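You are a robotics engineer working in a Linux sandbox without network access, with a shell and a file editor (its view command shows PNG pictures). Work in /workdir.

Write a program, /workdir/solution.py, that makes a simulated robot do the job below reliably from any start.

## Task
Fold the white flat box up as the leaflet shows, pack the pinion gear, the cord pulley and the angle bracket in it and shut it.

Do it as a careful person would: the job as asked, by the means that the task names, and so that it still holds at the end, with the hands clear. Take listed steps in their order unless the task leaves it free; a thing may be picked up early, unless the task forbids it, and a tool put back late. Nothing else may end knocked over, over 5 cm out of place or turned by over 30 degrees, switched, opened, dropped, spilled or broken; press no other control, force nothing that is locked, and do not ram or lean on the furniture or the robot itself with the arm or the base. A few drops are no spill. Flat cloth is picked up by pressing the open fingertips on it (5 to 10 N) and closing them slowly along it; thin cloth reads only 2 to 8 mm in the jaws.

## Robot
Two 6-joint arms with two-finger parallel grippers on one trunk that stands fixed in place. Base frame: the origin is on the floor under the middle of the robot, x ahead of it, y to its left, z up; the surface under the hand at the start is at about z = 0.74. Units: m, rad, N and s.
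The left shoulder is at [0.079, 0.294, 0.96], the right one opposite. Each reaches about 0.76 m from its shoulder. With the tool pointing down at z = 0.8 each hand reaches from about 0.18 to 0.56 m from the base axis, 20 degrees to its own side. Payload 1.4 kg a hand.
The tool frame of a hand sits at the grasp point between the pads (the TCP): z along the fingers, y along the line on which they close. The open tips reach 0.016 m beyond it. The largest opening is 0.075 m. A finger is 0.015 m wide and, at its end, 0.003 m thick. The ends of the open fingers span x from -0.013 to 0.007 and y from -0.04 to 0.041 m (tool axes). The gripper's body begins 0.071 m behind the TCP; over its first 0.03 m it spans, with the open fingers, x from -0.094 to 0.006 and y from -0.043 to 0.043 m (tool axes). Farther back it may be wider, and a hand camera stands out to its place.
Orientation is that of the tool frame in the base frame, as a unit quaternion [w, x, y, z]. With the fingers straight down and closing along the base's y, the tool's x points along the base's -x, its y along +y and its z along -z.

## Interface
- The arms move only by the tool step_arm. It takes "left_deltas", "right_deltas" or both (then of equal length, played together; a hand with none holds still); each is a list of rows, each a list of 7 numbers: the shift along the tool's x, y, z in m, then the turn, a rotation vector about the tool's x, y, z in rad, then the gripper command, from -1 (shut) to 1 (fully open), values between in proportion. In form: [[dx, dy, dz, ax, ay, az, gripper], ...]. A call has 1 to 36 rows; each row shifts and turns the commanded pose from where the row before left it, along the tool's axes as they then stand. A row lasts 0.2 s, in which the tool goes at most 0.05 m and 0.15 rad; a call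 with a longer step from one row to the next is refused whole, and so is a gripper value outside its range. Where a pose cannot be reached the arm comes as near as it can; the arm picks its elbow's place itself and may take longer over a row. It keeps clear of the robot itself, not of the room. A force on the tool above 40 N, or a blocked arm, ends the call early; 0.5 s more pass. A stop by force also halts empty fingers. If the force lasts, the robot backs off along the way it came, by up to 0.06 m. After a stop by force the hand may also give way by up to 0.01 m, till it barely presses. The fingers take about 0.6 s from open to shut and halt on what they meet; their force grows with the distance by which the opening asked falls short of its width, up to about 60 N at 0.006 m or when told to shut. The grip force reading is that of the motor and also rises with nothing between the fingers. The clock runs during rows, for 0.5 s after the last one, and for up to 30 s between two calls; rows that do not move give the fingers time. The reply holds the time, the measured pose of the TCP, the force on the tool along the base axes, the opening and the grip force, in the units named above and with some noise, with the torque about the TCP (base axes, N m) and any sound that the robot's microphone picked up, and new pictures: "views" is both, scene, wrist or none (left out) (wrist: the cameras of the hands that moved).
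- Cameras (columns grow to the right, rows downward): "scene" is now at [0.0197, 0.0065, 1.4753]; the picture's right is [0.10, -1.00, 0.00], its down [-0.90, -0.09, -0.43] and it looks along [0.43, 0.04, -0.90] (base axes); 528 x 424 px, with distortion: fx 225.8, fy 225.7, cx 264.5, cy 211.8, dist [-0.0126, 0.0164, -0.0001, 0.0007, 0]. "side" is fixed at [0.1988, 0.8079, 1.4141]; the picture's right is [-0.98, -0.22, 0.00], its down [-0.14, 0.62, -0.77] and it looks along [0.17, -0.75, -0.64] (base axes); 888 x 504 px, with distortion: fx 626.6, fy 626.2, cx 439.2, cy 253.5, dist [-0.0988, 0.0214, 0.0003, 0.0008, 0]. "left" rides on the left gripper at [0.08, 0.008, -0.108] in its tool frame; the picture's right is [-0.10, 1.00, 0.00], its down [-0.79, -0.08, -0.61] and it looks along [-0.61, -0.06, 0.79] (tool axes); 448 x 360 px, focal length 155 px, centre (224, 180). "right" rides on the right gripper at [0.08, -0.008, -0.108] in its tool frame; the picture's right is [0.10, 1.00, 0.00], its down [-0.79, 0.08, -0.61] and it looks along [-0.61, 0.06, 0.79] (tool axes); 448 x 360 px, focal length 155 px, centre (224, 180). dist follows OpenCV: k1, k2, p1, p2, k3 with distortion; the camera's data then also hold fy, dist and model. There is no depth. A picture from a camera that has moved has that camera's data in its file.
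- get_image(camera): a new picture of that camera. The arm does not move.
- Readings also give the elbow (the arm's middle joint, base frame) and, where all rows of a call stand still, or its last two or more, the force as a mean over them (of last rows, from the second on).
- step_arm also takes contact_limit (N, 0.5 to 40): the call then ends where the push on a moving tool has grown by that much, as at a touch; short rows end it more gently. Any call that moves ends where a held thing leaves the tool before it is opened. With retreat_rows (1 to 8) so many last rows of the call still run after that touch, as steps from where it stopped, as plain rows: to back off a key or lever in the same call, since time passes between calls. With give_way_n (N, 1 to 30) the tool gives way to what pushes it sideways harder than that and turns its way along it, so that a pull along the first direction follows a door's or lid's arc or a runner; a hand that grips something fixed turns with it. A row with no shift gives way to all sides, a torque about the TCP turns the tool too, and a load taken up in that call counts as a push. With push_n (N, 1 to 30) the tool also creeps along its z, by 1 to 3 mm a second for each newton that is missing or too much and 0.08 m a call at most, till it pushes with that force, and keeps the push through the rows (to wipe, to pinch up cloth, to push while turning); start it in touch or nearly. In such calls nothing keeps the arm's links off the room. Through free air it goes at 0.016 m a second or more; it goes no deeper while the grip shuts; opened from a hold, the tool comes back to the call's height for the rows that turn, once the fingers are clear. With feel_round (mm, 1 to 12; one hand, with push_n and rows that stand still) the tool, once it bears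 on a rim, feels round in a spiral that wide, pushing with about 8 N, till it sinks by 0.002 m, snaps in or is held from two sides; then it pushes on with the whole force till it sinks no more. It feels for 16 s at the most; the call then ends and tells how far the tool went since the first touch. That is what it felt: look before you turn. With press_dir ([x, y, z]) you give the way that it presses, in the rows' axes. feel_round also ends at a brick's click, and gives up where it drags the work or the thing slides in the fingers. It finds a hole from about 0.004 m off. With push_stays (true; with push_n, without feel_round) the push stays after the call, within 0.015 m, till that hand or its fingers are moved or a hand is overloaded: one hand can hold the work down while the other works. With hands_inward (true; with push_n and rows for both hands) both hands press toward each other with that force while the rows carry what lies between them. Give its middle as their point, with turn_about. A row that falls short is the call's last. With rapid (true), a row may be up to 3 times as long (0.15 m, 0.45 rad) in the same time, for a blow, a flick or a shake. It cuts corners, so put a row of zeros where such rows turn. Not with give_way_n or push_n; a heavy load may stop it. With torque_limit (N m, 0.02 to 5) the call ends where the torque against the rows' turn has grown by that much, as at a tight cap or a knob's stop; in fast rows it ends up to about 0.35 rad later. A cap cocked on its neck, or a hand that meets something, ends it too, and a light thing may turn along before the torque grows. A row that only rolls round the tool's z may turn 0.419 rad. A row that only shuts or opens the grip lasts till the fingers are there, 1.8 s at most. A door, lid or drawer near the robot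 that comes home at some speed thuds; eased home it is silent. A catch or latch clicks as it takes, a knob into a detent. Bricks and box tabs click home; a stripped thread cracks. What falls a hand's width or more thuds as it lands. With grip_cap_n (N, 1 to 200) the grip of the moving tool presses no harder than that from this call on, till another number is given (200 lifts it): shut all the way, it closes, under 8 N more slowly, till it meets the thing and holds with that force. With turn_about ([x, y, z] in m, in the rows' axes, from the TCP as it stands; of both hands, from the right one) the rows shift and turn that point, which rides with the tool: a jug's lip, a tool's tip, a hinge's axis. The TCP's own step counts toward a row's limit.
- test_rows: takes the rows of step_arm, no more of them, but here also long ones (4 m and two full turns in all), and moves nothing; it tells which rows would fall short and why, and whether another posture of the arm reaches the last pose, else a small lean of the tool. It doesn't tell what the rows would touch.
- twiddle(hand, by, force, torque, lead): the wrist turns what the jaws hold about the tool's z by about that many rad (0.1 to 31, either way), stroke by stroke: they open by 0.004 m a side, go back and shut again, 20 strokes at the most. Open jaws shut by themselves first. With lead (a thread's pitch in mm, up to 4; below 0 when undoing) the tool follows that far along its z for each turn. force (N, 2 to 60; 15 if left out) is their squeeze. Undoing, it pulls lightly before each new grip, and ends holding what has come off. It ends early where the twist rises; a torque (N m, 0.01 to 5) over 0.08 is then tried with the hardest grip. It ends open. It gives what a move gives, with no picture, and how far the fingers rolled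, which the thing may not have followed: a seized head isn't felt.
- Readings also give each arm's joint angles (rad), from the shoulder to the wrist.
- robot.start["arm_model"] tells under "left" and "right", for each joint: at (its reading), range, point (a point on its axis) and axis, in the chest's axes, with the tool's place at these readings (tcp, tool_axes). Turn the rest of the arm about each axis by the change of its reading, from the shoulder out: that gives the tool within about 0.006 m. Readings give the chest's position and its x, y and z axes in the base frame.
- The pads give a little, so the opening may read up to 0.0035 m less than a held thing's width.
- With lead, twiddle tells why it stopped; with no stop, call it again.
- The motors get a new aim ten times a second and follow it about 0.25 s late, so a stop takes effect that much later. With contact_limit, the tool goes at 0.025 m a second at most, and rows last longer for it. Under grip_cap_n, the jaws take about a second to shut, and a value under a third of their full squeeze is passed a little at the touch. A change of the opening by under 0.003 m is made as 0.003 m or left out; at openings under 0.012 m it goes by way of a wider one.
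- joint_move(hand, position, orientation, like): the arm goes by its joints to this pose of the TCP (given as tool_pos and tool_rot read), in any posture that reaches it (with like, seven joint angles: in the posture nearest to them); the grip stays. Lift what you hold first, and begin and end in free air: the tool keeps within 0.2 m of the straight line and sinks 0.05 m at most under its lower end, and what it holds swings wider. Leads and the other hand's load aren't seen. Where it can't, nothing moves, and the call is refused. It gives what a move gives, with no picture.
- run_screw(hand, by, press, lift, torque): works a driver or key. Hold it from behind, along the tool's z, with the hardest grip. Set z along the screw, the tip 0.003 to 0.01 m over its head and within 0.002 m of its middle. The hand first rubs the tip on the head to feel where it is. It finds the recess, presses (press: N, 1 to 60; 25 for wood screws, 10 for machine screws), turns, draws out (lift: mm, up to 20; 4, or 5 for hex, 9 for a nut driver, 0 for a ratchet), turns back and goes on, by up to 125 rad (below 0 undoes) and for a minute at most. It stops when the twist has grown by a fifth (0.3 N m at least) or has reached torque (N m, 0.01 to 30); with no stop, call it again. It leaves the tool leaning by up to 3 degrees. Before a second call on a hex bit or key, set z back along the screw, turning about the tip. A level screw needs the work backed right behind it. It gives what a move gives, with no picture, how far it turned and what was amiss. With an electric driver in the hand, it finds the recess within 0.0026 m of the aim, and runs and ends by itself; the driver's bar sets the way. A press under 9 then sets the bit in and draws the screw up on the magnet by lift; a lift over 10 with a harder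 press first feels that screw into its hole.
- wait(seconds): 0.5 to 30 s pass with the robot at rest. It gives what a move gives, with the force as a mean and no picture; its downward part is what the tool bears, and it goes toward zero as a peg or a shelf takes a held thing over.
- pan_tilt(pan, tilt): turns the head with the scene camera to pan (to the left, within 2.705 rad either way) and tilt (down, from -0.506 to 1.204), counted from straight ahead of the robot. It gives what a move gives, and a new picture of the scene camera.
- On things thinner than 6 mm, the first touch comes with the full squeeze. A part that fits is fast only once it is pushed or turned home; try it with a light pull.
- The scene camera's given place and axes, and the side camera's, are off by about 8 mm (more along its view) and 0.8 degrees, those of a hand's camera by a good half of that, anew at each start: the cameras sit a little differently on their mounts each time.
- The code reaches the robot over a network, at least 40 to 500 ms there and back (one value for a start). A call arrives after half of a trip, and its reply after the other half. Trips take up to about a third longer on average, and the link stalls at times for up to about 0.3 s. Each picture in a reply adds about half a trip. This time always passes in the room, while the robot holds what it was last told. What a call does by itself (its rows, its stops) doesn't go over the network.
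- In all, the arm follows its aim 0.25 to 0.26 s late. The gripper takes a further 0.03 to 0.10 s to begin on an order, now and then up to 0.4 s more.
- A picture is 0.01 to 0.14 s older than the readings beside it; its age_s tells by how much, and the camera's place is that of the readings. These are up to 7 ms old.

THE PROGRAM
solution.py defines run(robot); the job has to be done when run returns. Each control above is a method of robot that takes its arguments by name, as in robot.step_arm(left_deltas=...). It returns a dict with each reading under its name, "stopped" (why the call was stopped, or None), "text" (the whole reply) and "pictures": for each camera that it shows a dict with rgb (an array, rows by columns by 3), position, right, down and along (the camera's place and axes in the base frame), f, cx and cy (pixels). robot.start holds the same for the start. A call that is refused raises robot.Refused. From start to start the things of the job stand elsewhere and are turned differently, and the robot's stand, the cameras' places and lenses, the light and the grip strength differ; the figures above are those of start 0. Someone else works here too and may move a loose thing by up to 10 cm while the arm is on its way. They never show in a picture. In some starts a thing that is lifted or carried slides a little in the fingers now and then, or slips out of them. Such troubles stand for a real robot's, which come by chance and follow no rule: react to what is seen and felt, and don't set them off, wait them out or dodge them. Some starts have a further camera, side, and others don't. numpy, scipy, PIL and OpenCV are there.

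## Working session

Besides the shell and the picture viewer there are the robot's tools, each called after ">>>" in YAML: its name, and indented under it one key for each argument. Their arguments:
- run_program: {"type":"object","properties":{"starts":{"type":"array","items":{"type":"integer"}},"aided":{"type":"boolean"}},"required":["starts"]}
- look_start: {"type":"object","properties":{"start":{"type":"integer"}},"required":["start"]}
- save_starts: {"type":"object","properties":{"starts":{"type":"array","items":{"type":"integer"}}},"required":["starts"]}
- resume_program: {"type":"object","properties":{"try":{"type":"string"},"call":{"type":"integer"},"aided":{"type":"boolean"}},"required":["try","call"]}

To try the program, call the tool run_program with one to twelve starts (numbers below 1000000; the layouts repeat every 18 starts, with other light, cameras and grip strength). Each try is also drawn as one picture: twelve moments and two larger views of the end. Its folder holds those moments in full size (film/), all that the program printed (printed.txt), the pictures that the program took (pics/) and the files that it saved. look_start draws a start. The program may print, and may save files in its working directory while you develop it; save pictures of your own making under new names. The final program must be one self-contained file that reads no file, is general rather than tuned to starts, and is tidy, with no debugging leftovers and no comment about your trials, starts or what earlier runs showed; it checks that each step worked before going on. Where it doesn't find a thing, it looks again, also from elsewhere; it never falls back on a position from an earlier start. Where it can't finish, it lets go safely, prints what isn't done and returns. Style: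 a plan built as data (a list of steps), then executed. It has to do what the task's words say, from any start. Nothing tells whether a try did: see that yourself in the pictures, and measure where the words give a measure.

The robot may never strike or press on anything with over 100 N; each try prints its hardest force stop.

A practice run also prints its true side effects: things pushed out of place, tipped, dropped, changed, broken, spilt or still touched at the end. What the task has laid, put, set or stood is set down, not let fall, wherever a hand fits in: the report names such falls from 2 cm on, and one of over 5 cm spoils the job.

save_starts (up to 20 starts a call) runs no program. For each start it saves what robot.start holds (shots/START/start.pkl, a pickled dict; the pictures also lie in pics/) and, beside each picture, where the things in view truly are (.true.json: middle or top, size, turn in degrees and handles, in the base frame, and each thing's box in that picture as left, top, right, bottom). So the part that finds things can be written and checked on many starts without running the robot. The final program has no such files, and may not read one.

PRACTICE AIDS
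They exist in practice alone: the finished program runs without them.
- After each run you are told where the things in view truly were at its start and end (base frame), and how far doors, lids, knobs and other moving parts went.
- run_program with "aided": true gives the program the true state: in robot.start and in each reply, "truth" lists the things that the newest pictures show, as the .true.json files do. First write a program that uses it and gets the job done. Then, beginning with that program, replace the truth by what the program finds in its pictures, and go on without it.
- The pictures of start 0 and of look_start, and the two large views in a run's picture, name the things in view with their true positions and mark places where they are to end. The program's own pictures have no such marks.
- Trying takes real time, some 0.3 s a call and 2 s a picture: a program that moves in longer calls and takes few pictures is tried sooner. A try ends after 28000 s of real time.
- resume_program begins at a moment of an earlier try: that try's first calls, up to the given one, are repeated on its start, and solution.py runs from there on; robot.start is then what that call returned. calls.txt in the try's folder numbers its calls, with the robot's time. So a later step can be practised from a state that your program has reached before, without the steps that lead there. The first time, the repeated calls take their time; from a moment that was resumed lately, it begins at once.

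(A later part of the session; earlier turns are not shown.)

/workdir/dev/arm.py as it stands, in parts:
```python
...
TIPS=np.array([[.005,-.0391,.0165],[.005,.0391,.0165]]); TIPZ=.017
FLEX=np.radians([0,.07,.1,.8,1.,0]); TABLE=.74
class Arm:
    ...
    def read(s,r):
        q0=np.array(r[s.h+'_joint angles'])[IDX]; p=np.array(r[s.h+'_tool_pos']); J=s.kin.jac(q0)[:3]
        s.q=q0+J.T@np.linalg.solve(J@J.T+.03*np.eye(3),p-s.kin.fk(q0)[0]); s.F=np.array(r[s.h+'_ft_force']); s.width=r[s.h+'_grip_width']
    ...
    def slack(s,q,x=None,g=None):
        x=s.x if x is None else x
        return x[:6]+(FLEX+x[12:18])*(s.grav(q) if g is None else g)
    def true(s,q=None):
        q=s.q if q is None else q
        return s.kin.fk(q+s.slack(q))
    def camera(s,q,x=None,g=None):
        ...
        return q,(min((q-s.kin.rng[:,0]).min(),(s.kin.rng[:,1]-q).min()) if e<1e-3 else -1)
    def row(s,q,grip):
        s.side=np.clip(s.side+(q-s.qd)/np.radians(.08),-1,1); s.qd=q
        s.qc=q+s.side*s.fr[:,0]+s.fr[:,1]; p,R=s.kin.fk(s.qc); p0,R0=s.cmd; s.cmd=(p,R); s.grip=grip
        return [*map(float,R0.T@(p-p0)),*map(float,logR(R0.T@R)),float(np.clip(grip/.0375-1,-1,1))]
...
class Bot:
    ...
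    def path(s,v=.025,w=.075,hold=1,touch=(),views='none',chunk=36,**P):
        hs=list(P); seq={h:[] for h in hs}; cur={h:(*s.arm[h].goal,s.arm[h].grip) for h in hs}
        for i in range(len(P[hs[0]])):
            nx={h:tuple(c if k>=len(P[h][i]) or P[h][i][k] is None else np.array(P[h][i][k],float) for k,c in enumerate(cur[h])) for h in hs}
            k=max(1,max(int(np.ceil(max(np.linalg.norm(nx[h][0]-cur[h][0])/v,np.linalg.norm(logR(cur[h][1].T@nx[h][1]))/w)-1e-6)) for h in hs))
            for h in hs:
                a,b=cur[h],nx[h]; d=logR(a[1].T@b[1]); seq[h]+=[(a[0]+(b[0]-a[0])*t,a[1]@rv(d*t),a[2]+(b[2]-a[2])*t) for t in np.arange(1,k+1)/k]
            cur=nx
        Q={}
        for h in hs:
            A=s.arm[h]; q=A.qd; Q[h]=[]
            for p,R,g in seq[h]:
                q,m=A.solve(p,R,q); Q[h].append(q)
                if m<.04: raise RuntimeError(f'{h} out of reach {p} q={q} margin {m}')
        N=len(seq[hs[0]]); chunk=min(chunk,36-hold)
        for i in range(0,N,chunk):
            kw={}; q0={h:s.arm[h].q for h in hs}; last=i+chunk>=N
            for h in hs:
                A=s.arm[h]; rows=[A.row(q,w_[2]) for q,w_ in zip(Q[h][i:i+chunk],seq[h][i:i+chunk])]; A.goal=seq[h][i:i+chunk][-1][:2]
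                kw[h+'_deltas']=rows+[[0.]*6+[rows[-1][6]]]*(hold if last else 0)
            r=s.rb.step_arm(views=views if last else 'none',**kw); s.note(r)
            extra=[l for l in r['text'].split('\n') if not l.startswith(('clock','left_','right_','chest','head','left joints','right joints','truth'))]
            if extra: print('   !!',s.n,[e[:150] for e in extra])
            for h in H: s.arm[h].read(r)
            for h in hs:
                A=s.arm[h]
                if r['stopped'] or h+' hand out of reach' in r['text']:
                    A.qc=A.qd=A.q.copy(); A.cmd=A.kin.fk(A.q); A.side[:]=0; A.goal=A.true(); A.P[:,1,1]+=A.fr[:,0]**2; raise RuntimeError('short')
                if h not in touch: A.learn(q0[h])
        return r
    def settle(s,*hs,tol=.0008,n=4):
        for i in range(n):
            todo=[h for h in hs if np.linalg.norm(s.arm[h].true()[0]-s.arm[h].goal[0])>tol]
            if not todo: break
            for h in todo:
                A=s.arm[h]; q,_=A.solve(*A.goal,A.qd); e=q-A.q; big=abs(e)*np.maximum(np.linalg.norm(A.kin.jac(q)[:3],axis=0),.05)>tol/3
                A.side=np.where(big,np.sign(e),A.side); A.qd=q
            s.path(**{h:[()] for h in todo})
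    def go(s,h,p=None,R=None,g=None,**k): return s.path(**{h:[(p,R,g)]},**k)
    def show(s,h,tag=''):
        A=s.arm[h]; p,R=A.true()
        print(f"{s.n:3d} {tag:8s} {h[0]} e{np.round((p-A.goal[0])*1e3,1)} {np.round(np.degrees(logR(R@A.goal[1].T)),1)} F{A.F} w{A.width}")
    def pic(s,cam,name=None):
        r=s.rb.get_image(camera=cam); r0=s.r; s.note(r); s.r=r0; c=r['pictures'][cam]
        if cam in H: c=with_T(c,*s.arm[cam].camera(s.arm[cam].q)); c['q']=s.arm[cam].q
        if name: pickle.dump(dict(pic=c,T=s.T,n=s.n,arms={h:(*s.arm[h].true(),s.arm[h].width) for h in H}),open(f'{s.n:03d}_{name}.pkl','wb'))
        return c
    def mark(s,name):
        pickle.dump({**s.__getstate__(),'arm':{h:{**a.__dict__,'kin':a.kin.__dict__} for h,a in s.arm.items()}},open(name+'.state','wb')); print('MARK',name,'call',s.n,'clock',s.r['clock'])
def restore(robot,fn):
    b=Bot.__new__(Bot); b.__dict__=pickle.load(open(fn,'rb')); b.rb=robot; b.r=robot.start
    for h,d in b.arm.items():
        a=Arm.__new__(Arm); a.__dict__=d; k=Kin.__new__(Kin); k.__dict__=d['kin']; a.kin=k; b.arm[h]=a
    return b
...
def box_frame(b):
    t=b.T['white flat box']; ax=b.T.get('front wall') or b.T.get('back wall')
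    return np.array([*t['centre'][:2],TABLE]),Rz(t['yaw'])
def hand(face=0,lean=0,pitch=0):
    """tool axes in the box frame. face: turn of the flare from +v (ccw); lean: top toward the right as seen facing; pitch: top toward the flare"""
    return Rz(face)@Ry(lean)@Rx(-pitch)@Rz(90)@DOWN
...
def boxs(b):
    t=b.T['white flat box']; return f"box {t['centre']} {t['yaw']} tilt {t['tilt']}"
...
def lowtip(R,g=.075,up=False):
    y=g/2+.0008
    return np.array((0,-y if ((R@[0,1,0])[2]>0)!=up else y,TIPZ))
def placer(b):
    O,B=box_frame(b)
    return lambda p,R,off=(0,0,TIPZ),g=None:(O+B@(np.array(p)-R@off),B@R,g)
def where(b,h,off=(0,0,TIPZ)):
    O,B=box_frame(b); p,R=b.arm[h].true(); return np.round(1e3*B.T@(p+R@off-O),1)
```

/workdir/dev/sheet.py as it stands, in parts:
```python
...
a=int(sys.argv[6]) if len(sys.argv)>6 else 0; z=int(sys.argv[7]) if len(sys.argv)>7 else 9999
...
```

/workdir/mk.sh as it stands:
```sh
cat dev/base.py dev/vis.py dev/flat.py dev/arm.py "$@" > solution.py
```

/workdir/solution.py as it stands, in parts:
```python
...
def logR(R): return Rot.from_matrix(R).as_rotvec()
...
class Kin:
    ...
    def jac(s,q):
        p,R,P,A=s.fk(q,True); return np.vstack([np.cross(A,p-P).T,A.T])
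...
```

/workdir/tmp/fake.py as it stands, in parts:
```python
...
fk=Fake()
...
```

```bash
cd /workdir; cat > tmp/t.py <<'E'
exec(open('dev/base.py').read())
L=pickle.load(open('runs/007_start4/k.pkl','rb'))
X=np.array([l[1]-l[0] for l in L]); W=np.array([l[2] for l in L]); Y=np.array([l[3].T@l[2] for l in L])
print(np.degrees(X.mean(0)),np.degrees(X.std(0)),W.mean(0),W.std(0))
X1=np.c_[X,np.ones(len(X))]
for Z in (Y,W):
    K=np.linalg.lstsq(X1,Z,rcond=None)[0]; print(np.round(K.T,1)); print((X1@K-Z).std(0))
print(np.round(L[0][3],2))
E
python3 tmp/t.py
```

```text
[-0.9461 -3.6686 -1.0659  5.1662 -2.5903  0.8152] [0.372  0.4915 0.577  0.9859 0.6861 0.5311] [ 0.88    3.3883 13.5333 -0.0448  0.0187  0.0148] [1.8313 1.1589 1.5663 0.0388 0.0404 0.0308]
[[ 56.1   5.3  13.2  -1.4  -5.5  -0.4   0.1]
 [ 13.   37.1  56.2  -2.   11.5   4.3  -0.5]
 [  4.2   5.6  65.    9.9  13.5   5.3  -0.5]
 [ -2.8 -14.   28.2  10.5   6.1   2.9  -0.2]
 [-15.9   4.2   4.3   0.3   6.    0.1  -0.1]
 [  3.5  -0.7  -1.9   0.3  -0.6   2.2   0. ]]
[0.2094 0.3084 0.3897 0.2125 0.0763 0.0284]
[[ -61.1   23.4 -139.6  -28.3  -19.8  -11.2    0.6]
 [-128.3  -36.7   66.1   26.6   31.9    3.5   -0.9]
 [ -36.6 -120.5  -72.4   27.6  -14.1   -4.     0.8]
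 [   3.     0.3   -1.7    0.3    1.4    0.4    0. ]
 [  -0.9    1.3   -1.6    0.2   -1.1    0.4   -0. ]
 [  -1.9    0.5   -0.6   -0.2    0.3    2.1    0. ]]
[1.0114 0.5052 0.5273 0.0262 0.0282 0.0189]
[[-0.24 -0.18 -0.32 -0.2   0.07 -0.02]
 [-0.31  0.1   0.17  0.1   0.14 -0.03]
 [-0.   -0.37 -0.15  0.06 -0.06  0.02]
 [ 0.    0.47  0.47  0.47  0.88  0.24]
 [ 0.    0.88  0.88  0.88 -0.47  0.35]
 [-1.    0.   -0.    0.   -0.06  0.91]]
```

```bash
cd /workdir
python3 - <<'E'
s=open('dev/arm.py').read()
s=s.replace("FLEX=np.radians","KP=np.array([80,80,80,10,10,10.]); FLEX=np.radians")
s=s.replace("""    def row(s,q,grip):
        s.side=np.clip(s.side+(q-s.qd)/np.radians(.08),-1,1); s.qd=q
        s.qc=q+s.side*s.fr[:,0]+s.fr[:,1];""","""    def row(s,q,grip,F,off):
        J=s.kin.jac(q); tau=J.T@np.r_[F,np.cross(s.kin.fk(q)[1]@off,F)]; q=q+FLEX*tau; s.push=F; s.off=off
        s.side=np.clip(s.side+(q-s.qd)/np.radians(.08),-1,1); s.qd=q
        s.qc=q+s.side*s.fr[:,0]+s.fr[:,1]+tau/KP;""")
s=s.replace("""        q=s.q if q is None else q
        return s.kin.fk(q+s.slack(q))""","""        if q is None: return s.kin.fk(s.q+s.slack(s.q)-FLEX*s.load())
        return s.kin.fk(q+s.slack(q))
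    def load(s):
        if not hasattr(s,'fr'): return np.zeros(6)
        e=s.qc-s.q-s.fr[:,1]; return KP*(e-np.clip(e,-s.fr[:,0],s.fr[:,0]))
    def force(s):
        J=s.kin.jac(s.q); J=J[:3]+np.cross(J[3:].T,s.kin.fk(s.q)[1]@getattr(s,'off',np.zeros(3))).T; w=1/(KP*s.fr[:,0])
        return np.linalg.lstsq(J.T*w[:,None],w*KP*(s.qc-s.q-s.fr[:,1]),rcond=None)[0]""")
s=s.replace("cur={h:(*s.arm[h].goal,s.arm[h].grip) for h in hs}","cur={h:(*s.arm[h].goal,s.arm[h].grip,getattr(s.arm[h],'push',np.zeros(3)),getattr(s.arm[h],'off',np.zeros(3))) for h in hs}")
s=s.replace("np.linalg.norm(logR(cur[h][1].T@nx[h][1]))/w)","np.linalg.norm(logR(cur[h][1].T@nx[h][1]))/w,np.linalg.norm(nx[h][3]-cur[h][3])/1.5)")
s=s.replace("a[2]+(b[2]-a[2])*t) for t","a[2]+(b[2]-a[2])*t,a[3]+(b[3]-a[3])*t,a[4]+(b[4]-a[4])*t) for t")
s=s.replace("for p,R,g in seq[h]:","for p,R,*_ in seq[h]:").replace("A.row(q,w_[2])","A.row(q,*w_[2:])")
s=s.replace("return lambda p,R,off=(0,0,TIPZ),g=None:(O+B@(np.array(p)-R@off),B@R,g)","return lambda p,R,off=(0,0,TIPZ),g=None,F=(0,0,0):(O+B@(np.array(p)-R@off),B@R,g,B@F,off)")
s+='''def frc(b,h): return np.round(box_frame(b)[1].T@b.arm[h].force(),1)
'''
open('dev/arm.py','w').write(s)
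E
cat > tmp/e1.py <<'E'
def run(robot):
    b=restore(robot,'/workdir/runs/005_start4/pre.state'); at=placer(b)
    Rl=hand(-20,-25); b.path(left=[at((-.02,0,.003),Rl,F=(0,0,-14))],v=.005,touch=H); b.show('left')
    b.go('right',b.arm['right'].goal[0]+[0,0,.03]); b.pic('side')
    for lean,push in ((10,3),(45,3),(10,6),(45,6)):
        at=placer(b); Rr=hand(0,lean); lo=lowtip(Rr)
        b.path(right=[at((.132,0,.03),Rr,lo),at((.129,0,.008),Rr,lo)]); b.settle('right')
        print('lean',lean,push)
        for u,z,f in ((.128,-.002,0),(.125,0,push),(.125,.004,push),(.124,.008,push),(.123,.012,push)):
            b.path(right=[at((u,0,z),Rr,lo,F=(-f,0,0))],v=.002,touch=H); print('   ',where(b,'right',lo),frc(b,'right'),b.arm['right'].F,b.T['right side']['now'],boxs(b))
        b.pic('right','r'); a=b.T['right side']['now']
        b.path(right=[at((.14,0,.025),Rr,lo)],v=.01); print('   rest',b.T['right side']['now'])
        if a>10: break
    b.mark('end')
E
sh mk.sh tmp/e1.py; python3 tmp/fake.py 4 2>&1 | tail -1
```

```text
fake ok
```

>>> resume_program:
  try: "005_start4"
  call: 34
  aided: true

```text
start 4: the program ran to its end; ended at 121 s after 46 calls; force stops 0; side effects: flatbox is still touched; picture: runs/008_start4/film.png
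truly, at the start (base frame, m): white flat box middle [0.367, 0.046, 0.741], turned -106.0 degrees; pinion gear middle [0.262, 0.26, 0.751], turned 154.0 degrees; white flat box inside top [0.368, 0.045, 0.743], turned -106.0 degrees; cord pulley middle [0.373, -0.184, 0.75], turned 93.0 degrees; angle bracket middle [0.271, -0.148, 0.751], turned 12.0 degrees; white flat box left side middle [0.396, 0.147, 0.741], turned to 0.0 degrees (shut 90.0, open 0.0); white flat box left front ear middle [0.318, 0.169, 0.741], turned to 0.0 degrees (shut 90.0, open 0.0); white flat box left back ear middle [0.473, 0.124, 0.741], turned to 0.0 degrees (shut 90.0, open 0.0); white flat box front wall middle [0.289, 0.068, 0.741], turned to -0.0 degrees (shut 90.0, open 0.0); white flat box wall top middle [0.268, 0.075, 0.741], turned to -0.0 degrees (shut 90.0, open 0.0); white flat box inner wall middle [0.247, 0.081, 0.741], turned to 0.0 degrees (shut 90.0, open 0.0); white flat box back wall middle [0.445, 0.023, 0.741], turned to -0.0 degrees (shut 90.0, open 0.0); white flat box right side middle [0.337, -0.055, 0.741], turned to 0.0 degrees (shut 90.0, open 0.0); white flat box right front ear middle [0.259, -0.032, 0.741], turned to 0.0 degrees (shut 90.0, open 0.0); white flat box left lid wing middle [0.547, 0.092, 0.741], turned to 0.0 degrees (shut 90.0, open 0.0); white flat box right back ear middle [0.414, -0.078, 0.741], turned to 0.0 degrees (shut 90.0, open 0.0)
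truly, at the end (base frame, m): white flat box middle [0.367, 0.047, 0.741], turned -106.0 degrees; pinion gear middle [0.262, 0.26, 0.751], turned 154.0 degrees; white flat box inside top [0.369, 0.046, 0.743], turned -106.0 degrees; cord pulley middle [0.373, -0.184, 0.75], turned 93.0 degrees; angle bracket middle [0.271, -0.148, 0.751], turned 12.0 degrees; white flat box right side middle [0.338, -0.054, 0.741], turned to 0.0 degrees (shut 90.0, open 0.0); white flat box left side middle [0.397, 0.148, 0.742], turned to 0.0 degrees (shut 90.0, open 0.0); white flat box front wall middle [0.289, 0.069, 0.742], turned to 0.0 degrees (shut 90.0, open 0.0); white flat box back wall middle [0.445, 0.024, 0.741], turned to 0.0 degrees (shut 90.0, open 0.0); white flat box right front ear middle [0.259, -0.031, 0.742], turned to 0.0 degrees (shut 90.0, open 0.0); white flat box wall top middle [0.268, 0.076, 0.742], turned to -0.0 degrees (shut 90.0, open 0.0); white flat box right back ear middle [0.415, -0.076, 0.742], turned to 0.0 degrees (shut 90.0, open 0.0); white flat box left back ear middle [0.474, 0.125, 0.742], turned to 0.0 degrees (shut 90.0, open 0.0); white flat box left front ear middle [0.318, 0.17, 0.742], turned to 0.0 degrees (shut 90.0, open 0.0); white flat box inner wall middle [0.247, 0.082, 0.742], turned to -0.0 degrees (shut 90.0, open 0.0); white flat box lid middle [0.518, 0.003, 0.742], turned to -0.0 degrees (shut 90.0, open 0.0)
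truly, parts that move: white flat box left side turns from 90 (shut) to 0 (open) degrees: 0 at the start, 0 to 0 on the way, 0 at the end; white flat box left front ear turns from 90 (shut) to 0 (open) degrees: 0 at the start, 0 to 0 on the way, 0 at the end; white flat box left back ear turns from 90 (shut) to 0 (open) degrees: 0 at the start, 0 to 0 on the way, 0 at the end; white flat box front wall turns from 90 (shut) to 0 (open) degrees: -0 at the start, -0 to -0 on the way, 0 at the end; white flat box wall top turns from 90 (shut) to 0 (open) degrees: -0 at the start, -0 to -0 on the way, -0 at the end; white flat box inner wall turns from 90 (shut) to 0 (open) degrees: 0 at the start, 0 to 0 on the way, -0 at the end; white flat box back wall turns from 90 (shut) to 0 (open) degrees: -0 at the start, -0 to -0 on the way, 0 at the end; white flat box right side turns from 90 (shut) to 0 (open) degrees: 0 at the start, 0 to 9.3 on the way, 0 at the end
 35          l e[-2.4 -0.3 -0.4] [-0.5  0.8  0.2] F[ 0.9  0.3 11.1] w0.0
lean 10 3
    [131.4  -2.6  -0.7] [-0.8 -0.2 -2.5] [-1.3 -0.6  3.3] 0.0 box [0.367, 0.046, 0.741] -106.0 tilt 0
    [125.   -1.6   1.2] [-3.1 -0.2 -0.7] [-2.5 -4.6 -0.1] 0.3 box [0.367, 0.046, 0.741] -106.0 tilt 0
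    [104.6   5.    7.9] [-0.7  0.1  1.1] [ 0.5 -0.1 -1. ] -0.0 box [0.367, 0.046, 0.741] -106.0 tilt 0
    [100.5   8.1  12. ] [-0.4 -0.4  0.7] [ 0.2  0.1 -1.5] -0.0 box [0.367, 0.046, 0.741] -106.0 tilt 0
    [100.3   8.   14.5] [-0.2 -0.5  1. ] [ 0.  -0.4 -1.4] -0.0 box [0.367, 0.046, 0.741] -106.0 tilt 0
   rest -0.0
lean 45 3
    [129.9  -2.8  -0.1] [-1.3  0.4 -0.3] [-2.8 -2.2  4.4] 0.0 box [0.367, 0.046, 0.741] -106.0 tilt 0
    [112.2   5.4  10.8] [-1.8  0.  -1.5] [-0.1 -0.3 -1.7] 0.0 box [0.367, 0.046, 0.741] -106.0 tilt 0
    [110.3   7.1  15.8] [-0.7 -0.4 -1.3] [-0.1  0.1 -0.7] 0.0 box [0.367, 0.046, 0.741] -106.0 tilt 0
    [110.1   7.   18.1] [-1.4 -0.5 -2.4] [-0.7  0.1 -1.8] 0.0 box [0.367, 0.046, 0.741] -106.0 tilt 0
    [109.4   6.9  21.7] [-1.7 -0.5 -2.8] [-0.1 -0.2 -1.8] 0.0 box [0.367, 0.046, 0.741] -106.0 tilt 0
   rest 0.0
lean 10 6
    [125.    1.5  -0.5] [-0.2 -0.5 -3.7] [-1.2 -0.9  3. ] 0.0 box [0.367, 0.046, 0.741] -106.0 tilt 0
    [126.4  -0.7  -0.5] [-6.6 -0.1  0. ] [-3.2 -6.7  0.9] 0.0 box [0.367, 0.046, 0.741] -106.0 tilt 0
    [125.9  -0.2   1.1] [-6.  -0.1  2.2] [-1.  -6.2 -2.1] 2.6 box [0.367, 0.046, 0.741] -106.0 tilt 0
    [125.9  -0.1   3.9] [-5.7 -0.1  3.6] [-1.9 -6.2 -3. ] 7.3 box [0.367, 0.046, 0.741] -106.0 tilt 0
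    [126.3   0.3   5. ] [-5.5 -0.1  4. ] [-2.  -7.1 -4.6] 9.3 box [0.367, 0.047, 0.741] -106.0 tilt 0
   rest -0.0
lean 45 6
    [127.3   0.3  -0.1] [-1.5  0.1 -1.8] [-1.6 -1.3  2.5] -0.0 box [0.367, 0.047, 0.741] -106.0 tilt 0
    [99.7 13.3 21.6] [-2.5 -0.3 -1.5] [-1.   0.  -1.5] -0.0 box [0.367, 0.047, 0.741] -106.0 tilt 0
    [98.9 13.9 26.3] [-1.8 -0.5 -1.3] [ 0.2  0.  -2. ] -0.0 box [0.367, 0.047, 0.741] -106.0 tilt 0
    [98.2 13.6 29.3] [-1.9 -0.6 -1.9] [-0.6 -0.9 -1.6] -0.0 box [0.367, 0.047, 0.741] -106.0 tilt 0
    [96.2 13.8 33.7] [-1.8 -0.5 -2.2] [-0.7  0.5 -1.6] 0.0 box [0.367, 0.047, 0.741] -106.0 tilt 0
   rest 0.0
MARK end call 80 clock 120.6
```

```bash
cd /workdir; cat > tmp/e1.py <<'E'
def run(robot):
    b=restore(robot,'/workdir/runs/005_start4/pre.state'); at=placer(b)
    Rl=hand(-20,-25); b.path(left=[at((-.04,0,.003),Rl,F=(0,0,-16))],v=.005,touch=H); b.show('left')
    b.go('right',b.arm['right'].goal[0]+[0,0,.03]); b.pic('side')
    at=placer(b); Rr=hand(0,8); g=.06; lo=lowtip(Rr,g)
    def arc(a,r,Fr,Ft):
        e=np.array([np.cos(np.radians(a)),0,np.sin(np.radians(a))]); t=np.array([-e[2],0,e[0]])
        return at([.0865,0,.0015]+r*e-.002*t,Rr,lo,g,F=-Fr*e+Ft*t)
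    def rep(tag): print('   ',tag,where(b,'right',lo),frc(b,'right'),b.arm['right'].F,b.T['right side']['now'],boxs(b))
    b.path(right=[at((.132,0,.03),Rr,lo,g),at((.128,0,.008),Rr,lo)]); b.settle('right')
    b.path(right=[at((.128,0,-.002),Rr,lo),at((.125,0,-.001),Rr,lo,F=(-8,0,-1))],v=.002,touch=H); rep('push'); b.mark('push')
    for a in (3,8,14,20,28,36,45):
        b.path(right=[arc(a,.039,8,min(3,a/3))],v=.002,touch=H); rep(a)
    b.pic('right','r'); b.pic('side','s')
    b.path(right=[arc(45,.041,0,1.5),arc(45,.055,0,0)],v=.004,touch=H); rep('rest')
    b.path(right=[arc(45,.055,0,0)],hold=15); rep('rest');b.pic('right','r'); b.pic('side','s')
    b.mark('end')
E
sh mk.sh tmp/e1.py; python3 tmp/fake.py 4 2>&1 | tail -1
```

```text
fake ok
```

>>> resume_program:
  try: "005_start4"
  call: 34
  aided: true

```text
start 4: the program ran to its end; ended at 90 s after 22 calls; force stops 0; side effects: flatbox is still touched; picture: runs/009_start4/film.png
truly, at the start (base frame, m): white flat box middle [0.367, 0.046, 0.741], turned -106.0 degrees; pinion gear middle [0.262, 0.26, 0.751], turned 154.0 degrees; white flat box inside top [0.368, 0.045, 0.743], turned -106.0 degrees; cord pulley middle [0.373, -0.184, 0.75], turned 93.0 degrees; angle bracket middle [0.271, -0.148, 0.751], turned 12.0 degrees; white flat box left side middle [0.396, 0.147, 0.741], turned to 0.0 degrees (shut 90.0, open 0.0); white flat box left front ear middle [0.318, 0.169, 0.741], turned to 0.0 degrees (shut 90.0, open 0.0); white flat box left back ear middle [0.473, 0.124, 0.741], turned to 0.0 degrees (shut 90.0, open 0.0); white flat box front wall middle [0.289, 0.068, 0.741], turned to -0.0 degrees (shut 90.0, open 0.0); white flat box wall top middle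 [0.268, 0.075, 0.741], turned to -0.0 degrees (shut 90.0, open 0.0); white flat box inner wall middle [0.247, 0.081, 0.741], turned to 0.0 degrees (shut 90.0, open 0.0); white flat box back wall middle [0.445, 0.023, 0.741], turned to -0.0 degrees (shut 90.0, open 0.0); white flat box right side middle [0.337, -0.055, 0.741], turned to 0.0 degrees (shut 90.0, open 0.0); white flat box right front ear middle [0.259, -0.032, 0.741], turned to 0.0 degrees (shut 90.0, open 0.0); white flat box left lid wing middle [0.547, 0.092, 0.741], turned to 0.0 degrees (shut 90.0, open 0.0); white flat box right back ear middle [0.414, -0.078, 0.741], turned to 0.0 degrees (shut 90.0, open 0.0)
truly, at the end (base frame, m): white flat box middle [0.374, 0.06, 0.741], turned -107.0 degrees; pinion gear middle [0.262, 0.26, 0.751], turned 154.0 degrees; white flat box inside top [0.376, 0.06, 0.743], turned -107.0 degrees; cord pulley middle [0.373, -0.184, 0.75], turned 93.0 degrees; angle bracket middle [0.271, -0.148, 0.751], turned 12.0 degrees; white flat box right side middle [0.344, -0.04, 0.741], turned to -0.0 degrees (shut 90.0, open 0.0); white flat box left side middle [0.404, 0.161, 0.742], turned to 0.0 degrees (shut 90.0, open 0.0); white flat box front wall middle [0.296, 0.084, 0.742], turned to 0.0 degrees (shut 90.0, open 0.0); white flat box back wall middle [0.452, 0.037, 0.742], turned to 0.0 degrees (shut 90.0, open 0.0); white flat box right front ear middle [0.266, -0.017, 0.742], turned to 0.0 degrees (shut 90.0, open 0.0); white flat box right back ear middle [0.422, -0.063, 0.742], turned to 0.0 degrees (shut 90.0, open 0.0); white flat box wall top middle [0.275, 0.09, 0.742], turned to -0.0 degrees (shut 90.0, open 0.0); white flat box left front ear middle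 [0.325, 0.184, 0.742], turned to 0.0 degrees (shut 90.0, open 0.0); white flat box left back ear middle [0.481, 0.138, 0.742], turned to 0.1 degrees (shut 90.0, open 0.0); white flat box inner wall middle [0.255, 0.096, 0.742], turned to -0.0 degrees (shut 90.0, open 0.0); white flat box lid middle [0.525, 0.016, 0.742], turned to -0.0 degrees (shut 90.0, open 0.0)
truly, parts that move: white flat box left side turns from 90 (shut) to 0 (open) degrees: 0 at the start, 0 to 0 on the way, 0 at the end; white flat box left front ear turns from 90 (shut) to 0 (open) degrees: 0 at the start, 0 to 0 on the way, 0 at the end; white flat box left back ear turns from 90 (shut) to 0 (open) degrees: 0 at the start, 0 to 0.1 on the way, 0.1 at the end; white flat box front wall turns from 90 (shut) to 0 (open) degrees: -0 at the start, -0 to -0 on the way, 0 at the end; white flat box wall top turns from 90 (shut) to 0 (open) degrees: -0 at the start, -0 to -0 on the way, -0 at the end; white flat box inner wall turns from 90 (shut) to 0 (open) degrees: 0 at the start, 0 to 0 on the way, -0 at the end; white flat box back wall turns from 90 (shut) to 0 (open) degrees: -0 at the start, -0 to -0 on the way, 0 at the end; white flat box right side turns from 90 (shut) to 0 (open) degrees: 0 at the start, 0 to 0 on the way, -0 at the end
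 35          l e[ -5.6 -15.8  -0.3] [-2.   0.5 -0.1] F[-1.1 -4.1 11.3] w0.0
    push [78.  16.4 12.5] [-0.8 -0.3  0.3] [-0.4 -0.1  0.4] -0.0 box [0.374, 0.06, 0.741] -107.0 tilt 0
MARK push call 43 clock 73.5
    3 [74.3 17.1 21.3] [ 0.2 -0.2  2. ] [ 1.   0.4 -0.7] -0.0 box [0.374, 0.06, 0.741] -107.0 tilt 0
    8 [70.1 17.1 27.2] [ 0.1 -0.2  1.1] [ 0.6 -0.5 -1.4] -0.0 box [0.374, 0.06, 0.741] -107.0 tilt 0
    14 [68.6 18.  31.1] [-0.6 -0.4 -0.4] [ 0.2  0.2 -1.3] -0.0 box [0.374, 0.06, 0.741] -107.0 tilt 0
    20 [66.5 18.4 35. ] [ 0.1 -0.3  0. ] [ 0.8 -0.3 -1.5] -0.0 box [0.374, 0.06, 0.741] -107.0 tilt 0
    28 [67.3 16.7 35.5] [ 0.6 -0.1  0.5] [ 0.7  0.2 -1.5] -0.0 box [0.374, 0.06, 0.741] -107.0 tilt 0
    36 [68.4 16.  35.8] [ 1.1 -0.1  1.3] [-0.4 -0.6 -0.4] -0.0 box [0.374, 0.06, 0.741] -107.0 tilt 0
    45 [70.1 15.3 39. ] [ 0.4 -0.1  0.4] [-0.1  0.  -0.3] -0.0 box [0.374, 0.06, 0.741] -107.0 tilt 0
    rest [140.4   1.4  39.1] [ 0.2 -0.  -0.5] [ 0.7  0.9 -0.7] -0.0 box [0.374, 0.06, 0.741] -107.0 tilt 0
    rest [140.5   1.3  39.3] [0.3 0.1 0.1] [ 1.4  1.2 -1. ] -0.0 box [0.374, 0.06, 0.741] -107.0 tilt 0
MARK end call 56 clock 89.6
```

```bash
cd /workdir; python3 - <<'E'
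s=open('tmp/e1.py').read()
s=s.replace("b.path(left=[at((-.04,0,.003),Rl,F=(0,0,-16))],v=.005,touch=H)","b.path(left=[at((-.02,0,.003),Rl,F=(0,0,-16))],v=.005,touch=H)")
s=s.replace("F=(-8,0,-1))],v=.002","F=(-8,0,-1))],left=[(),at((-.02,0,.003),Rl,F=(5,0,-16))],v=.002")
open('tmp/e1.py','w').write(s)
E
sh mk.sh tmp/e1.py; python3 tmp/fake.py 4 2>&1 | tail -1
```

```text
fake ok
```

>>> resume_program:
  try: "005_start4"
  call: 34
  aided: true

```text
start 4: the program ran to its end; ended at 90 s after 22 calls; force stops 0; side effects: flatbox is still touched; picture: runs/010_start4/film.png
truly, at the start (base frame, m): white flat box middle [0.367, 0.046, 0.741], turned -106.0 degrees; pinion gear middle [0.262, 0.26, 0.751], turned 154.0 degrees; white flat box inside top [0.368, 0.045, 0.743], turned -106.0 degrees; cord pulley middle [0.373, -0.184, 0.75], turned 93.0 degrees; angle bracket middle [0.271, -0.148, 0.751], turned 12.0 degrees; white flat box left side middle [0.396, 0.147, 0.741], turned to 0.0 degrees (shut 90.0, open 0.0); white flat box left front ear middle [0.318, 0.169, 0.741], turned to 0.0 degrees (shut 90.0, open 0.0); white flat box left back ear middle [0.473, 0.124, 0.741], turned to 0.0 degrees (shut 90.0, open 0.0); white flat box front wall middle [0.289, 0.068, 0.741], turned to -0.0 degrees (shut 90.0, open 0.0); white flat box wall top middle [0.268, 0.075, 0.741], turned to -0.0 degrees (shut 90.0, open 0.0); white flat box inner wall middle [0.247, 0.081, 0.741], turned to 0.0 degrees (shut 90.0, open 0.0); white flat box back wall middle [0.445, 0.023, 0.741], turned to -0.0 degrees (shut 90.0, open 0.0); white flat box right side middle [0.337, -0.055, 0.741], turned to 0.0 degrees (shut 90.0, open 0.0);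 white flat box right front ear middle [0.259, -0.032, 0.741], turned to 0.0 degrees (shut 90.0, open 0.0); white flat box left lid wing middle [0.547, 0.092, 0.741], turned to 0.0 degrees (shut 90.0, open 0.0); white flat box right back ear middle [0.414, -0.078, 0.741], turned to 0.0 degrees (shut 90.0, open 0.0)
truly, at the end (base frame, m): white flat box middle [0.367, 0.046, 0.741], turned -106.0 degrees; pinion gear middle [0.262, 0.26, 0.751], turned 154.0 degrees; white flat box inside top [0.368, 0.045, 0.743], turned -106.0 degrees; cord pulley middle [0.373, -0.184, 0.75], turned 93.0 degrees; angle bracket middle [0.271, -0.148, 0.751], turned 12.0 degrees; white flat box right side middle [0.337, -0.055, 0.743], turned to 4.4 degrees (shut 90.0, open 0.0); white flat box left side middle [0.396, 0.147, 0.741], turned to 0.0 degrees (shut 90.0, open 0.0); white flat box front wall middle [0.289, 0.068, 0.741], turned to -0.0 degrees (shut 90.0, open 0.0); white flat box back wall middle [0.445, 0.023, 0.741], turned to 0.0 degrees (shut 90.0, open 0.0); white flat box right front ear middle [0.259, -0.032, 0.743], turned to 0.0 degrees (shut 90.0, open 0.0); white flat box right back ear middle [0.415, -0.077, 0.743], turned to 0.0 degrees (shut 90.0, open 0.0); white flat box wall top middle [0.268, 0.075, 0.742], turned to -0.0 degrees (shut 90.0, open 0.0); white flat box left back ear middle [0.473, 0.124, 0.741], turned to 0.0 degrees (shut 90.0, open 0.0); white flat box left front ear middle [0.318, 0.169, 0.742], turned to -0.0 degrees (shut 90.0, open 0.0); white flat box inner wall middle [0.247, 0.081, 0.742], turned to -0.0 degrees (shut 90.0, open 0.0); white flat box lid middle [0.518, 0.002, 0.742], turned to -0.0 degrees (shut 90.0, open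 0.0)
truly, parts that move: white flat box left side turns from 90 (shut) to 0 (open) degrees: 0 at the start, 0 to 0 on the way, 0 at the end; white flat box left front ear turns from 90 (shut) to 0 (open) degrees: 0 at the start, 0 to 0 on the way, -0 at the end; white flat box left back ear turns from 90 (shut) to 0 (open) degrees: 0 at the start, 0 to 0 on the way, 0 at the end; white flat box front wall turns from 90 (shut) to 0 (open) degrees: -0 at the start, -0 to -0 on the way, -0 at the end; white flat box wall top turns from 90 (shut) to 0 (open) degrees: -0 at the start, -0 to -0 on the way, -0 at the end; white flat box inner wall turns from 90 (shut) to 0 (open) degrees: 0 at the start, 0 to 0 on the way, -0 at the end; white flat box back wall turns from 90 (shut) to 0 (open) degrees: -0 at the start, -0 to -0 on the way, 0 at the end; white flat box right side turns from 90 (shut) to 0 (open) degrees: 0 at the start, 0 to 16 on the way, 4.4 at the end
 35          l e[-2.5 -0.8 -0.1] [-0.5  1.   0.2] F[ 2.5 -0.6 13.2] w0.0
    push [127.9  -2.2  -0.8] [-8.6 -0.2 -1.8] [ -4.9 -10.5   2.1] -0.0 box [0.367, 0.046, 0.741] -106.0 tilt 0
MARK push call 43 clock 73.5
    3 [127.9  -1.6   0.5] [-8.2  0.2  2.3] [ 0.9 -6.8 -1.4] 1.7 box [0.367, 0.046, 0.741] -106.0 tilt 0
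    8 [127.9  -1.6   3.2] [-8.5  0.1  2.8] [-1.8 -8.  -2.6] 6.4 box [0.367, 0.046, 0.741] -106.0 tilt 0
    14 [128.   -1.8   5.2] [-8.5 -0.1  2.6] [-1.2 -6.9 -3. ] 9.5 box [0.367, 0.046, 0.741] -106.0 tilt 0
    20 [127.6  -1.9   6.3] [-8.1 -0.1  2.5] [-1.9 -8.5 -3.9] 11.3 box [0.367, 0.046, 0.741] -106.0 tilt 0
    28 [126.8  -1.7   8.7] [-8.   0.1  3.5] [-2.9 -8.7 -4.2] 14.6 box [0.367, 0.046, 0.741] -106.0 tilt 0
    36 [126.7  -1.8   9.2] [-7.4 -0.1  3.4] [-2.6 -8.9 -4.2] 16.0 box [0.367, 0.046, 0.741] -106.0 tilt 0
    45 [66.5 13.6 31.2] [-0.9 -0.1  1.6] [-0.2 -1.4 -1.4] 4.4 box [0.367, 0.046, 0.741] -106.0 tilt 0
    rest [126.7   0.4  39.6] [0.5 0.2 0.8] [ 2.3  0.7 -1.1] 4.4 box [0.367, 0.046, 0.741] -106.0 tilt 0
    rest [127.    0.3  39.7] [0.4 0.2 0.7] [ 2.4  1.  -1. ] 4.4 box [0.367, 0.046, 0.741] -106.0 tilt 0
MARK end call 56 clock 89.6
```

```bash
cd /workdir
cat > tmp/e1.py <<'E'
def run(robot):
    b=restore(robot,'/workdir/runs/010_start4/push.state'); at=placer(b)
    Rl=hand(-20,-25); Rr=hand(0,8); g=.06; lo=lowtip(Rr,g)
    def arc(a,r,Fr,Ft,R=Rr,d=.002):
        e=np.array([np.cos(np.radians(a)),0,np.sin(np.radians(a))]); t=np.array([-e[2],0,e[0]])
        return at([.0865,0,.0015]+r*e-d*t,R,lo,g,F=-Fr*e+Ft*t)
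    def rep(tag): print('   ',tag,where(b,'right',lo),frc(b,'right'),b.arm['right'].F,b.T['right side']['now'],boxs(b))
    b.path(right=[at((.126,0,-.001),Rr,lo,F=(-11,0,-1))],left=[at((-.02,0,.003),Rl,F=(7,0,-20))],touch=H); rep('push')
    b.path(right=[arc(a,.04,11,min(5,a/2)) for a in (3,6,10,15,20,25,30,35,40)],v=.003,touch=H); rep('up')
    b.pic('right','r'); b.pic('side','s')
    b.path(right=[arc(35,.042,0,0),arc(35,.055,0,0)],left=[at((-.02,0,.003),Rl,F=(2,0,-20)),()],v=.004,touch=H); rep('rest')
    a0=b.T['right side']['now']; g=.0; Rr=hand(0,45); lo=np.array([0,0,TIPZ])
    b.path(right=[at((.135,0,.02),Rr,lo,g),at((.135,0,.004),Rr,lo,g)]); b.settle('right'); b.mark('under')
    b.path(right=[at((.116,0,.004),Rr,lo,g)],v=.004,touch=H); rep('in')
    for a in (45,60,75,90,105,120):
        R=hand(0,max(15,55-a/2.5))
        b.path(right=[arc(x,.029,0,6,R,.004) for x in (a-10,a-5,a)],v=.003,touch=H); rep(a)
        if a in (60,90,105,120):
            b.pic('right','r'); b.pic('side','s')
            b.path(right=[arc(a-30,.033,0,0,R,.004)],v=.004,touch=H,hold=3); rep('   rest')
    b.path(right=[()],hold=30); rep('   rest')
    b.mark('end')
E
sh mk.sh tmp/e1.py; python3 tmp/fake.py 4 2>&1 | tail -1
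```

```text
fake ok
```

>>> resume_program:
  try: "010_start4"
  call: 43
  aided: true

```text
start 4: the program crashed; ended at 75 s after 1 calls; force stops 0; side effects: none; picture: runs/011_start4/film.png
truly, at the start (base frame, m): white flat box middle [0.367, 0.046, 0.741], turned -106.0 degrees; pinion gear middle [0.262, 0.26, 0.751], turned 154.0 degrees; white flat box inside top [0.368, 0.045, 0.743], turned -106.0 degrees; cord pulley middle [0.373, -0.184, 0.75], turned 93.0 degrees; angle bracket middle [0.271, -0.148, 0.751], turned 12.0 degrees; white flat box left side middle [0.396, 0.147, 0.741], turned to 0.0 degrees (shut 90.0, open 0.0); white flat box left front ear middle [0.318, 0.169, 0.741], turned to 0.0 degrees (shut 90.0, open 0.0); white flat box left back ear middle [0.473, 0.124, 0.741], turned to 0.0 degrees (shut 90.0, open 0.0); white flat box front wall middle [0.289, 0.068, 0.741], turned to -0.0 degrees (shut 90.0, open 0.0); white flat box wall top middle [0.268, 0.075, 0.741], turned to -0.0 degrees (shut 90.0, open 0.0); white flat box inner wall middle [0.247, 0.081, 0.741], turned to 0.0 degrees (shut 90.0, open 0.0); white flat box back wall middle [0.445, 0.023, 0.741], turned to -0.0 degrees (shut 90.0, open 0.0); white flat box right side middle [0.337, -0.055, 0.741], turned to 0.0 degrees (shut 90.0, open 0.0); white flat box right front ear middle [0.259, -0.032, 0.741], turned to 0.0 degrees (shut 90.0, open 0.0); white flat box left lid wing middle [0.547, 0.092, 0.741], turned to 0.0 degrees (shut 90.0, open 0.0); white flat box right back ear middle [0.414, -0.078, 0.741], turned to 0.0 degrees (shut 90.0, open 0.0)
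truly, at the end (base frame, m): white flat box middle [0.367, 0.046, 0.742], turned -106.0 degrees; pinion gear middle [0.262, 0.26, 0.751], turned 154.0 degrees; white flat box inside top [0.368, 0.045, 0.743], turned -106.0 degrees; cord pulley middle [0.373, -0.184, 0.75], turned 93.0 degrees; angle bracket middle [0.271, -0.148, 0.751], turned 12.0 degrees; white flat box right side middle [0.337, -0.055, 0.742], turned to 0.1 degrees (shut 90.0, open 0.0); white flat box left side middle [0.396, 0.147, 0.742], turned to 0.0 degrees (shut 90.0, open 0.0); white flat box right back ear middle [0.414, -0.078, 0.742], turned to 0.0 degrees (shut 90.0, open 0.0); white flat box right front ear middle [0.258, -0.032, 0.742], turned to 0.0 degrees (shut 90.0, open 0.0); white flat box front wall middle [0.289, 0.068, 0.741], turned to 0.0 degrees (shut 90.0, open 0.0); white flat box back wall middle [0.445, 0.023, 0.742], turned to 0.0 degrees (shut 90.0, open 0.0); white flat box wall top middle [0.268, 0.075, 0.741], turned to -0.0 degrees (shut 90.0, open 0.0); white flat box left front ear middle [0.317, 0.169, 0.742], turned to 0.0 degrees (shut 90.0, open 0.0); white flat box left back ear middle [0.473, 0.124, 0.742], turned to 0.0 degrees (shut 90.0, open 0.0); white flat box inner wall middle [0.247, 0.081, 0.741], turned to -0.0 degrees (shut 90.0, open 0.0); white flat box right lid wing middle [0.493, -0.091, 0.742], turned to 0.0 degrees (shut 90.0, open 0.0)
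truly, parts that move: white flat box left side turns from 90 (shut) to 0 (open) degrees: 0 at the start, 0 to 0 on the way, 0 at the end; white flat box left front ear turns from 90 (shut) to 0 (open) degrees: 0 at the start, 0 to 0 on the way, 0 at the end; white flat box left back ear turns from 90 (shut) to 0 (open) degrees: 0 at the start, 0 to 0 on the way, 0 at the end; white flat box front wall turns from 90 (shut) to 0 (open) degrees: -0 at the start, -0 to -0 on the way, 0 at the end; white flat box wall top turns from 90 (shut) to 0 (open) degrees: -0 at the start, -0 to -0 on the way, -0 at the end; white flat box inner wall turns from 90 (shut) to 0 (open) degrees: 0 at the start, 0 to 0 on the way, -0 at the end; white flat box back wall turns from 90 (shut) to 0 (open) degrees: -0 at the start, -0 to -0 on the way, 0 at the end; white flat box right side turns from 90 (shut) to 0 (open) degrees: 0 at the start, 0 to 0.1 on the way, 0.1 at the end
   !! 44 ['stops so far: 1', 'stopped in row 4 (right hand): the arm was blocked (hand on something outside); the commanded pose is now the measured one']
Traceback (most recent call last):
  File "solution.py", line 254, in run
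    b.path(right=[at((.126,0,-.001),Rr,lo,F=(-11,0,-1))],left=[at((-.02,0,.003),Rl,F=(7,0,-20))],touch=H); rep('push')
    ~~~~~~^^^^^^^^^^^^^^^^^^^^^^^^^^^^^^^^^^^^^^^^^^^^^^^^^^^^^^^^^^^^^^^^^^^^^^^^^^^^^^^^^^^^^^^^^^^^^^^
  File "solution.py", line 183, in path
    A.qc=A.qd=A.q.copy(); A.cmd=A.kin.fk(A.q); A.side[:]=0; A.goal=A.true(); A.P[:,1,1]+=A.fr[:,0]**2; raise RuntimeError('short')
                                                                                                       ^^^^^^^^^^^^^^^^^^^^^^^^^^^
RuntimeError: short
```

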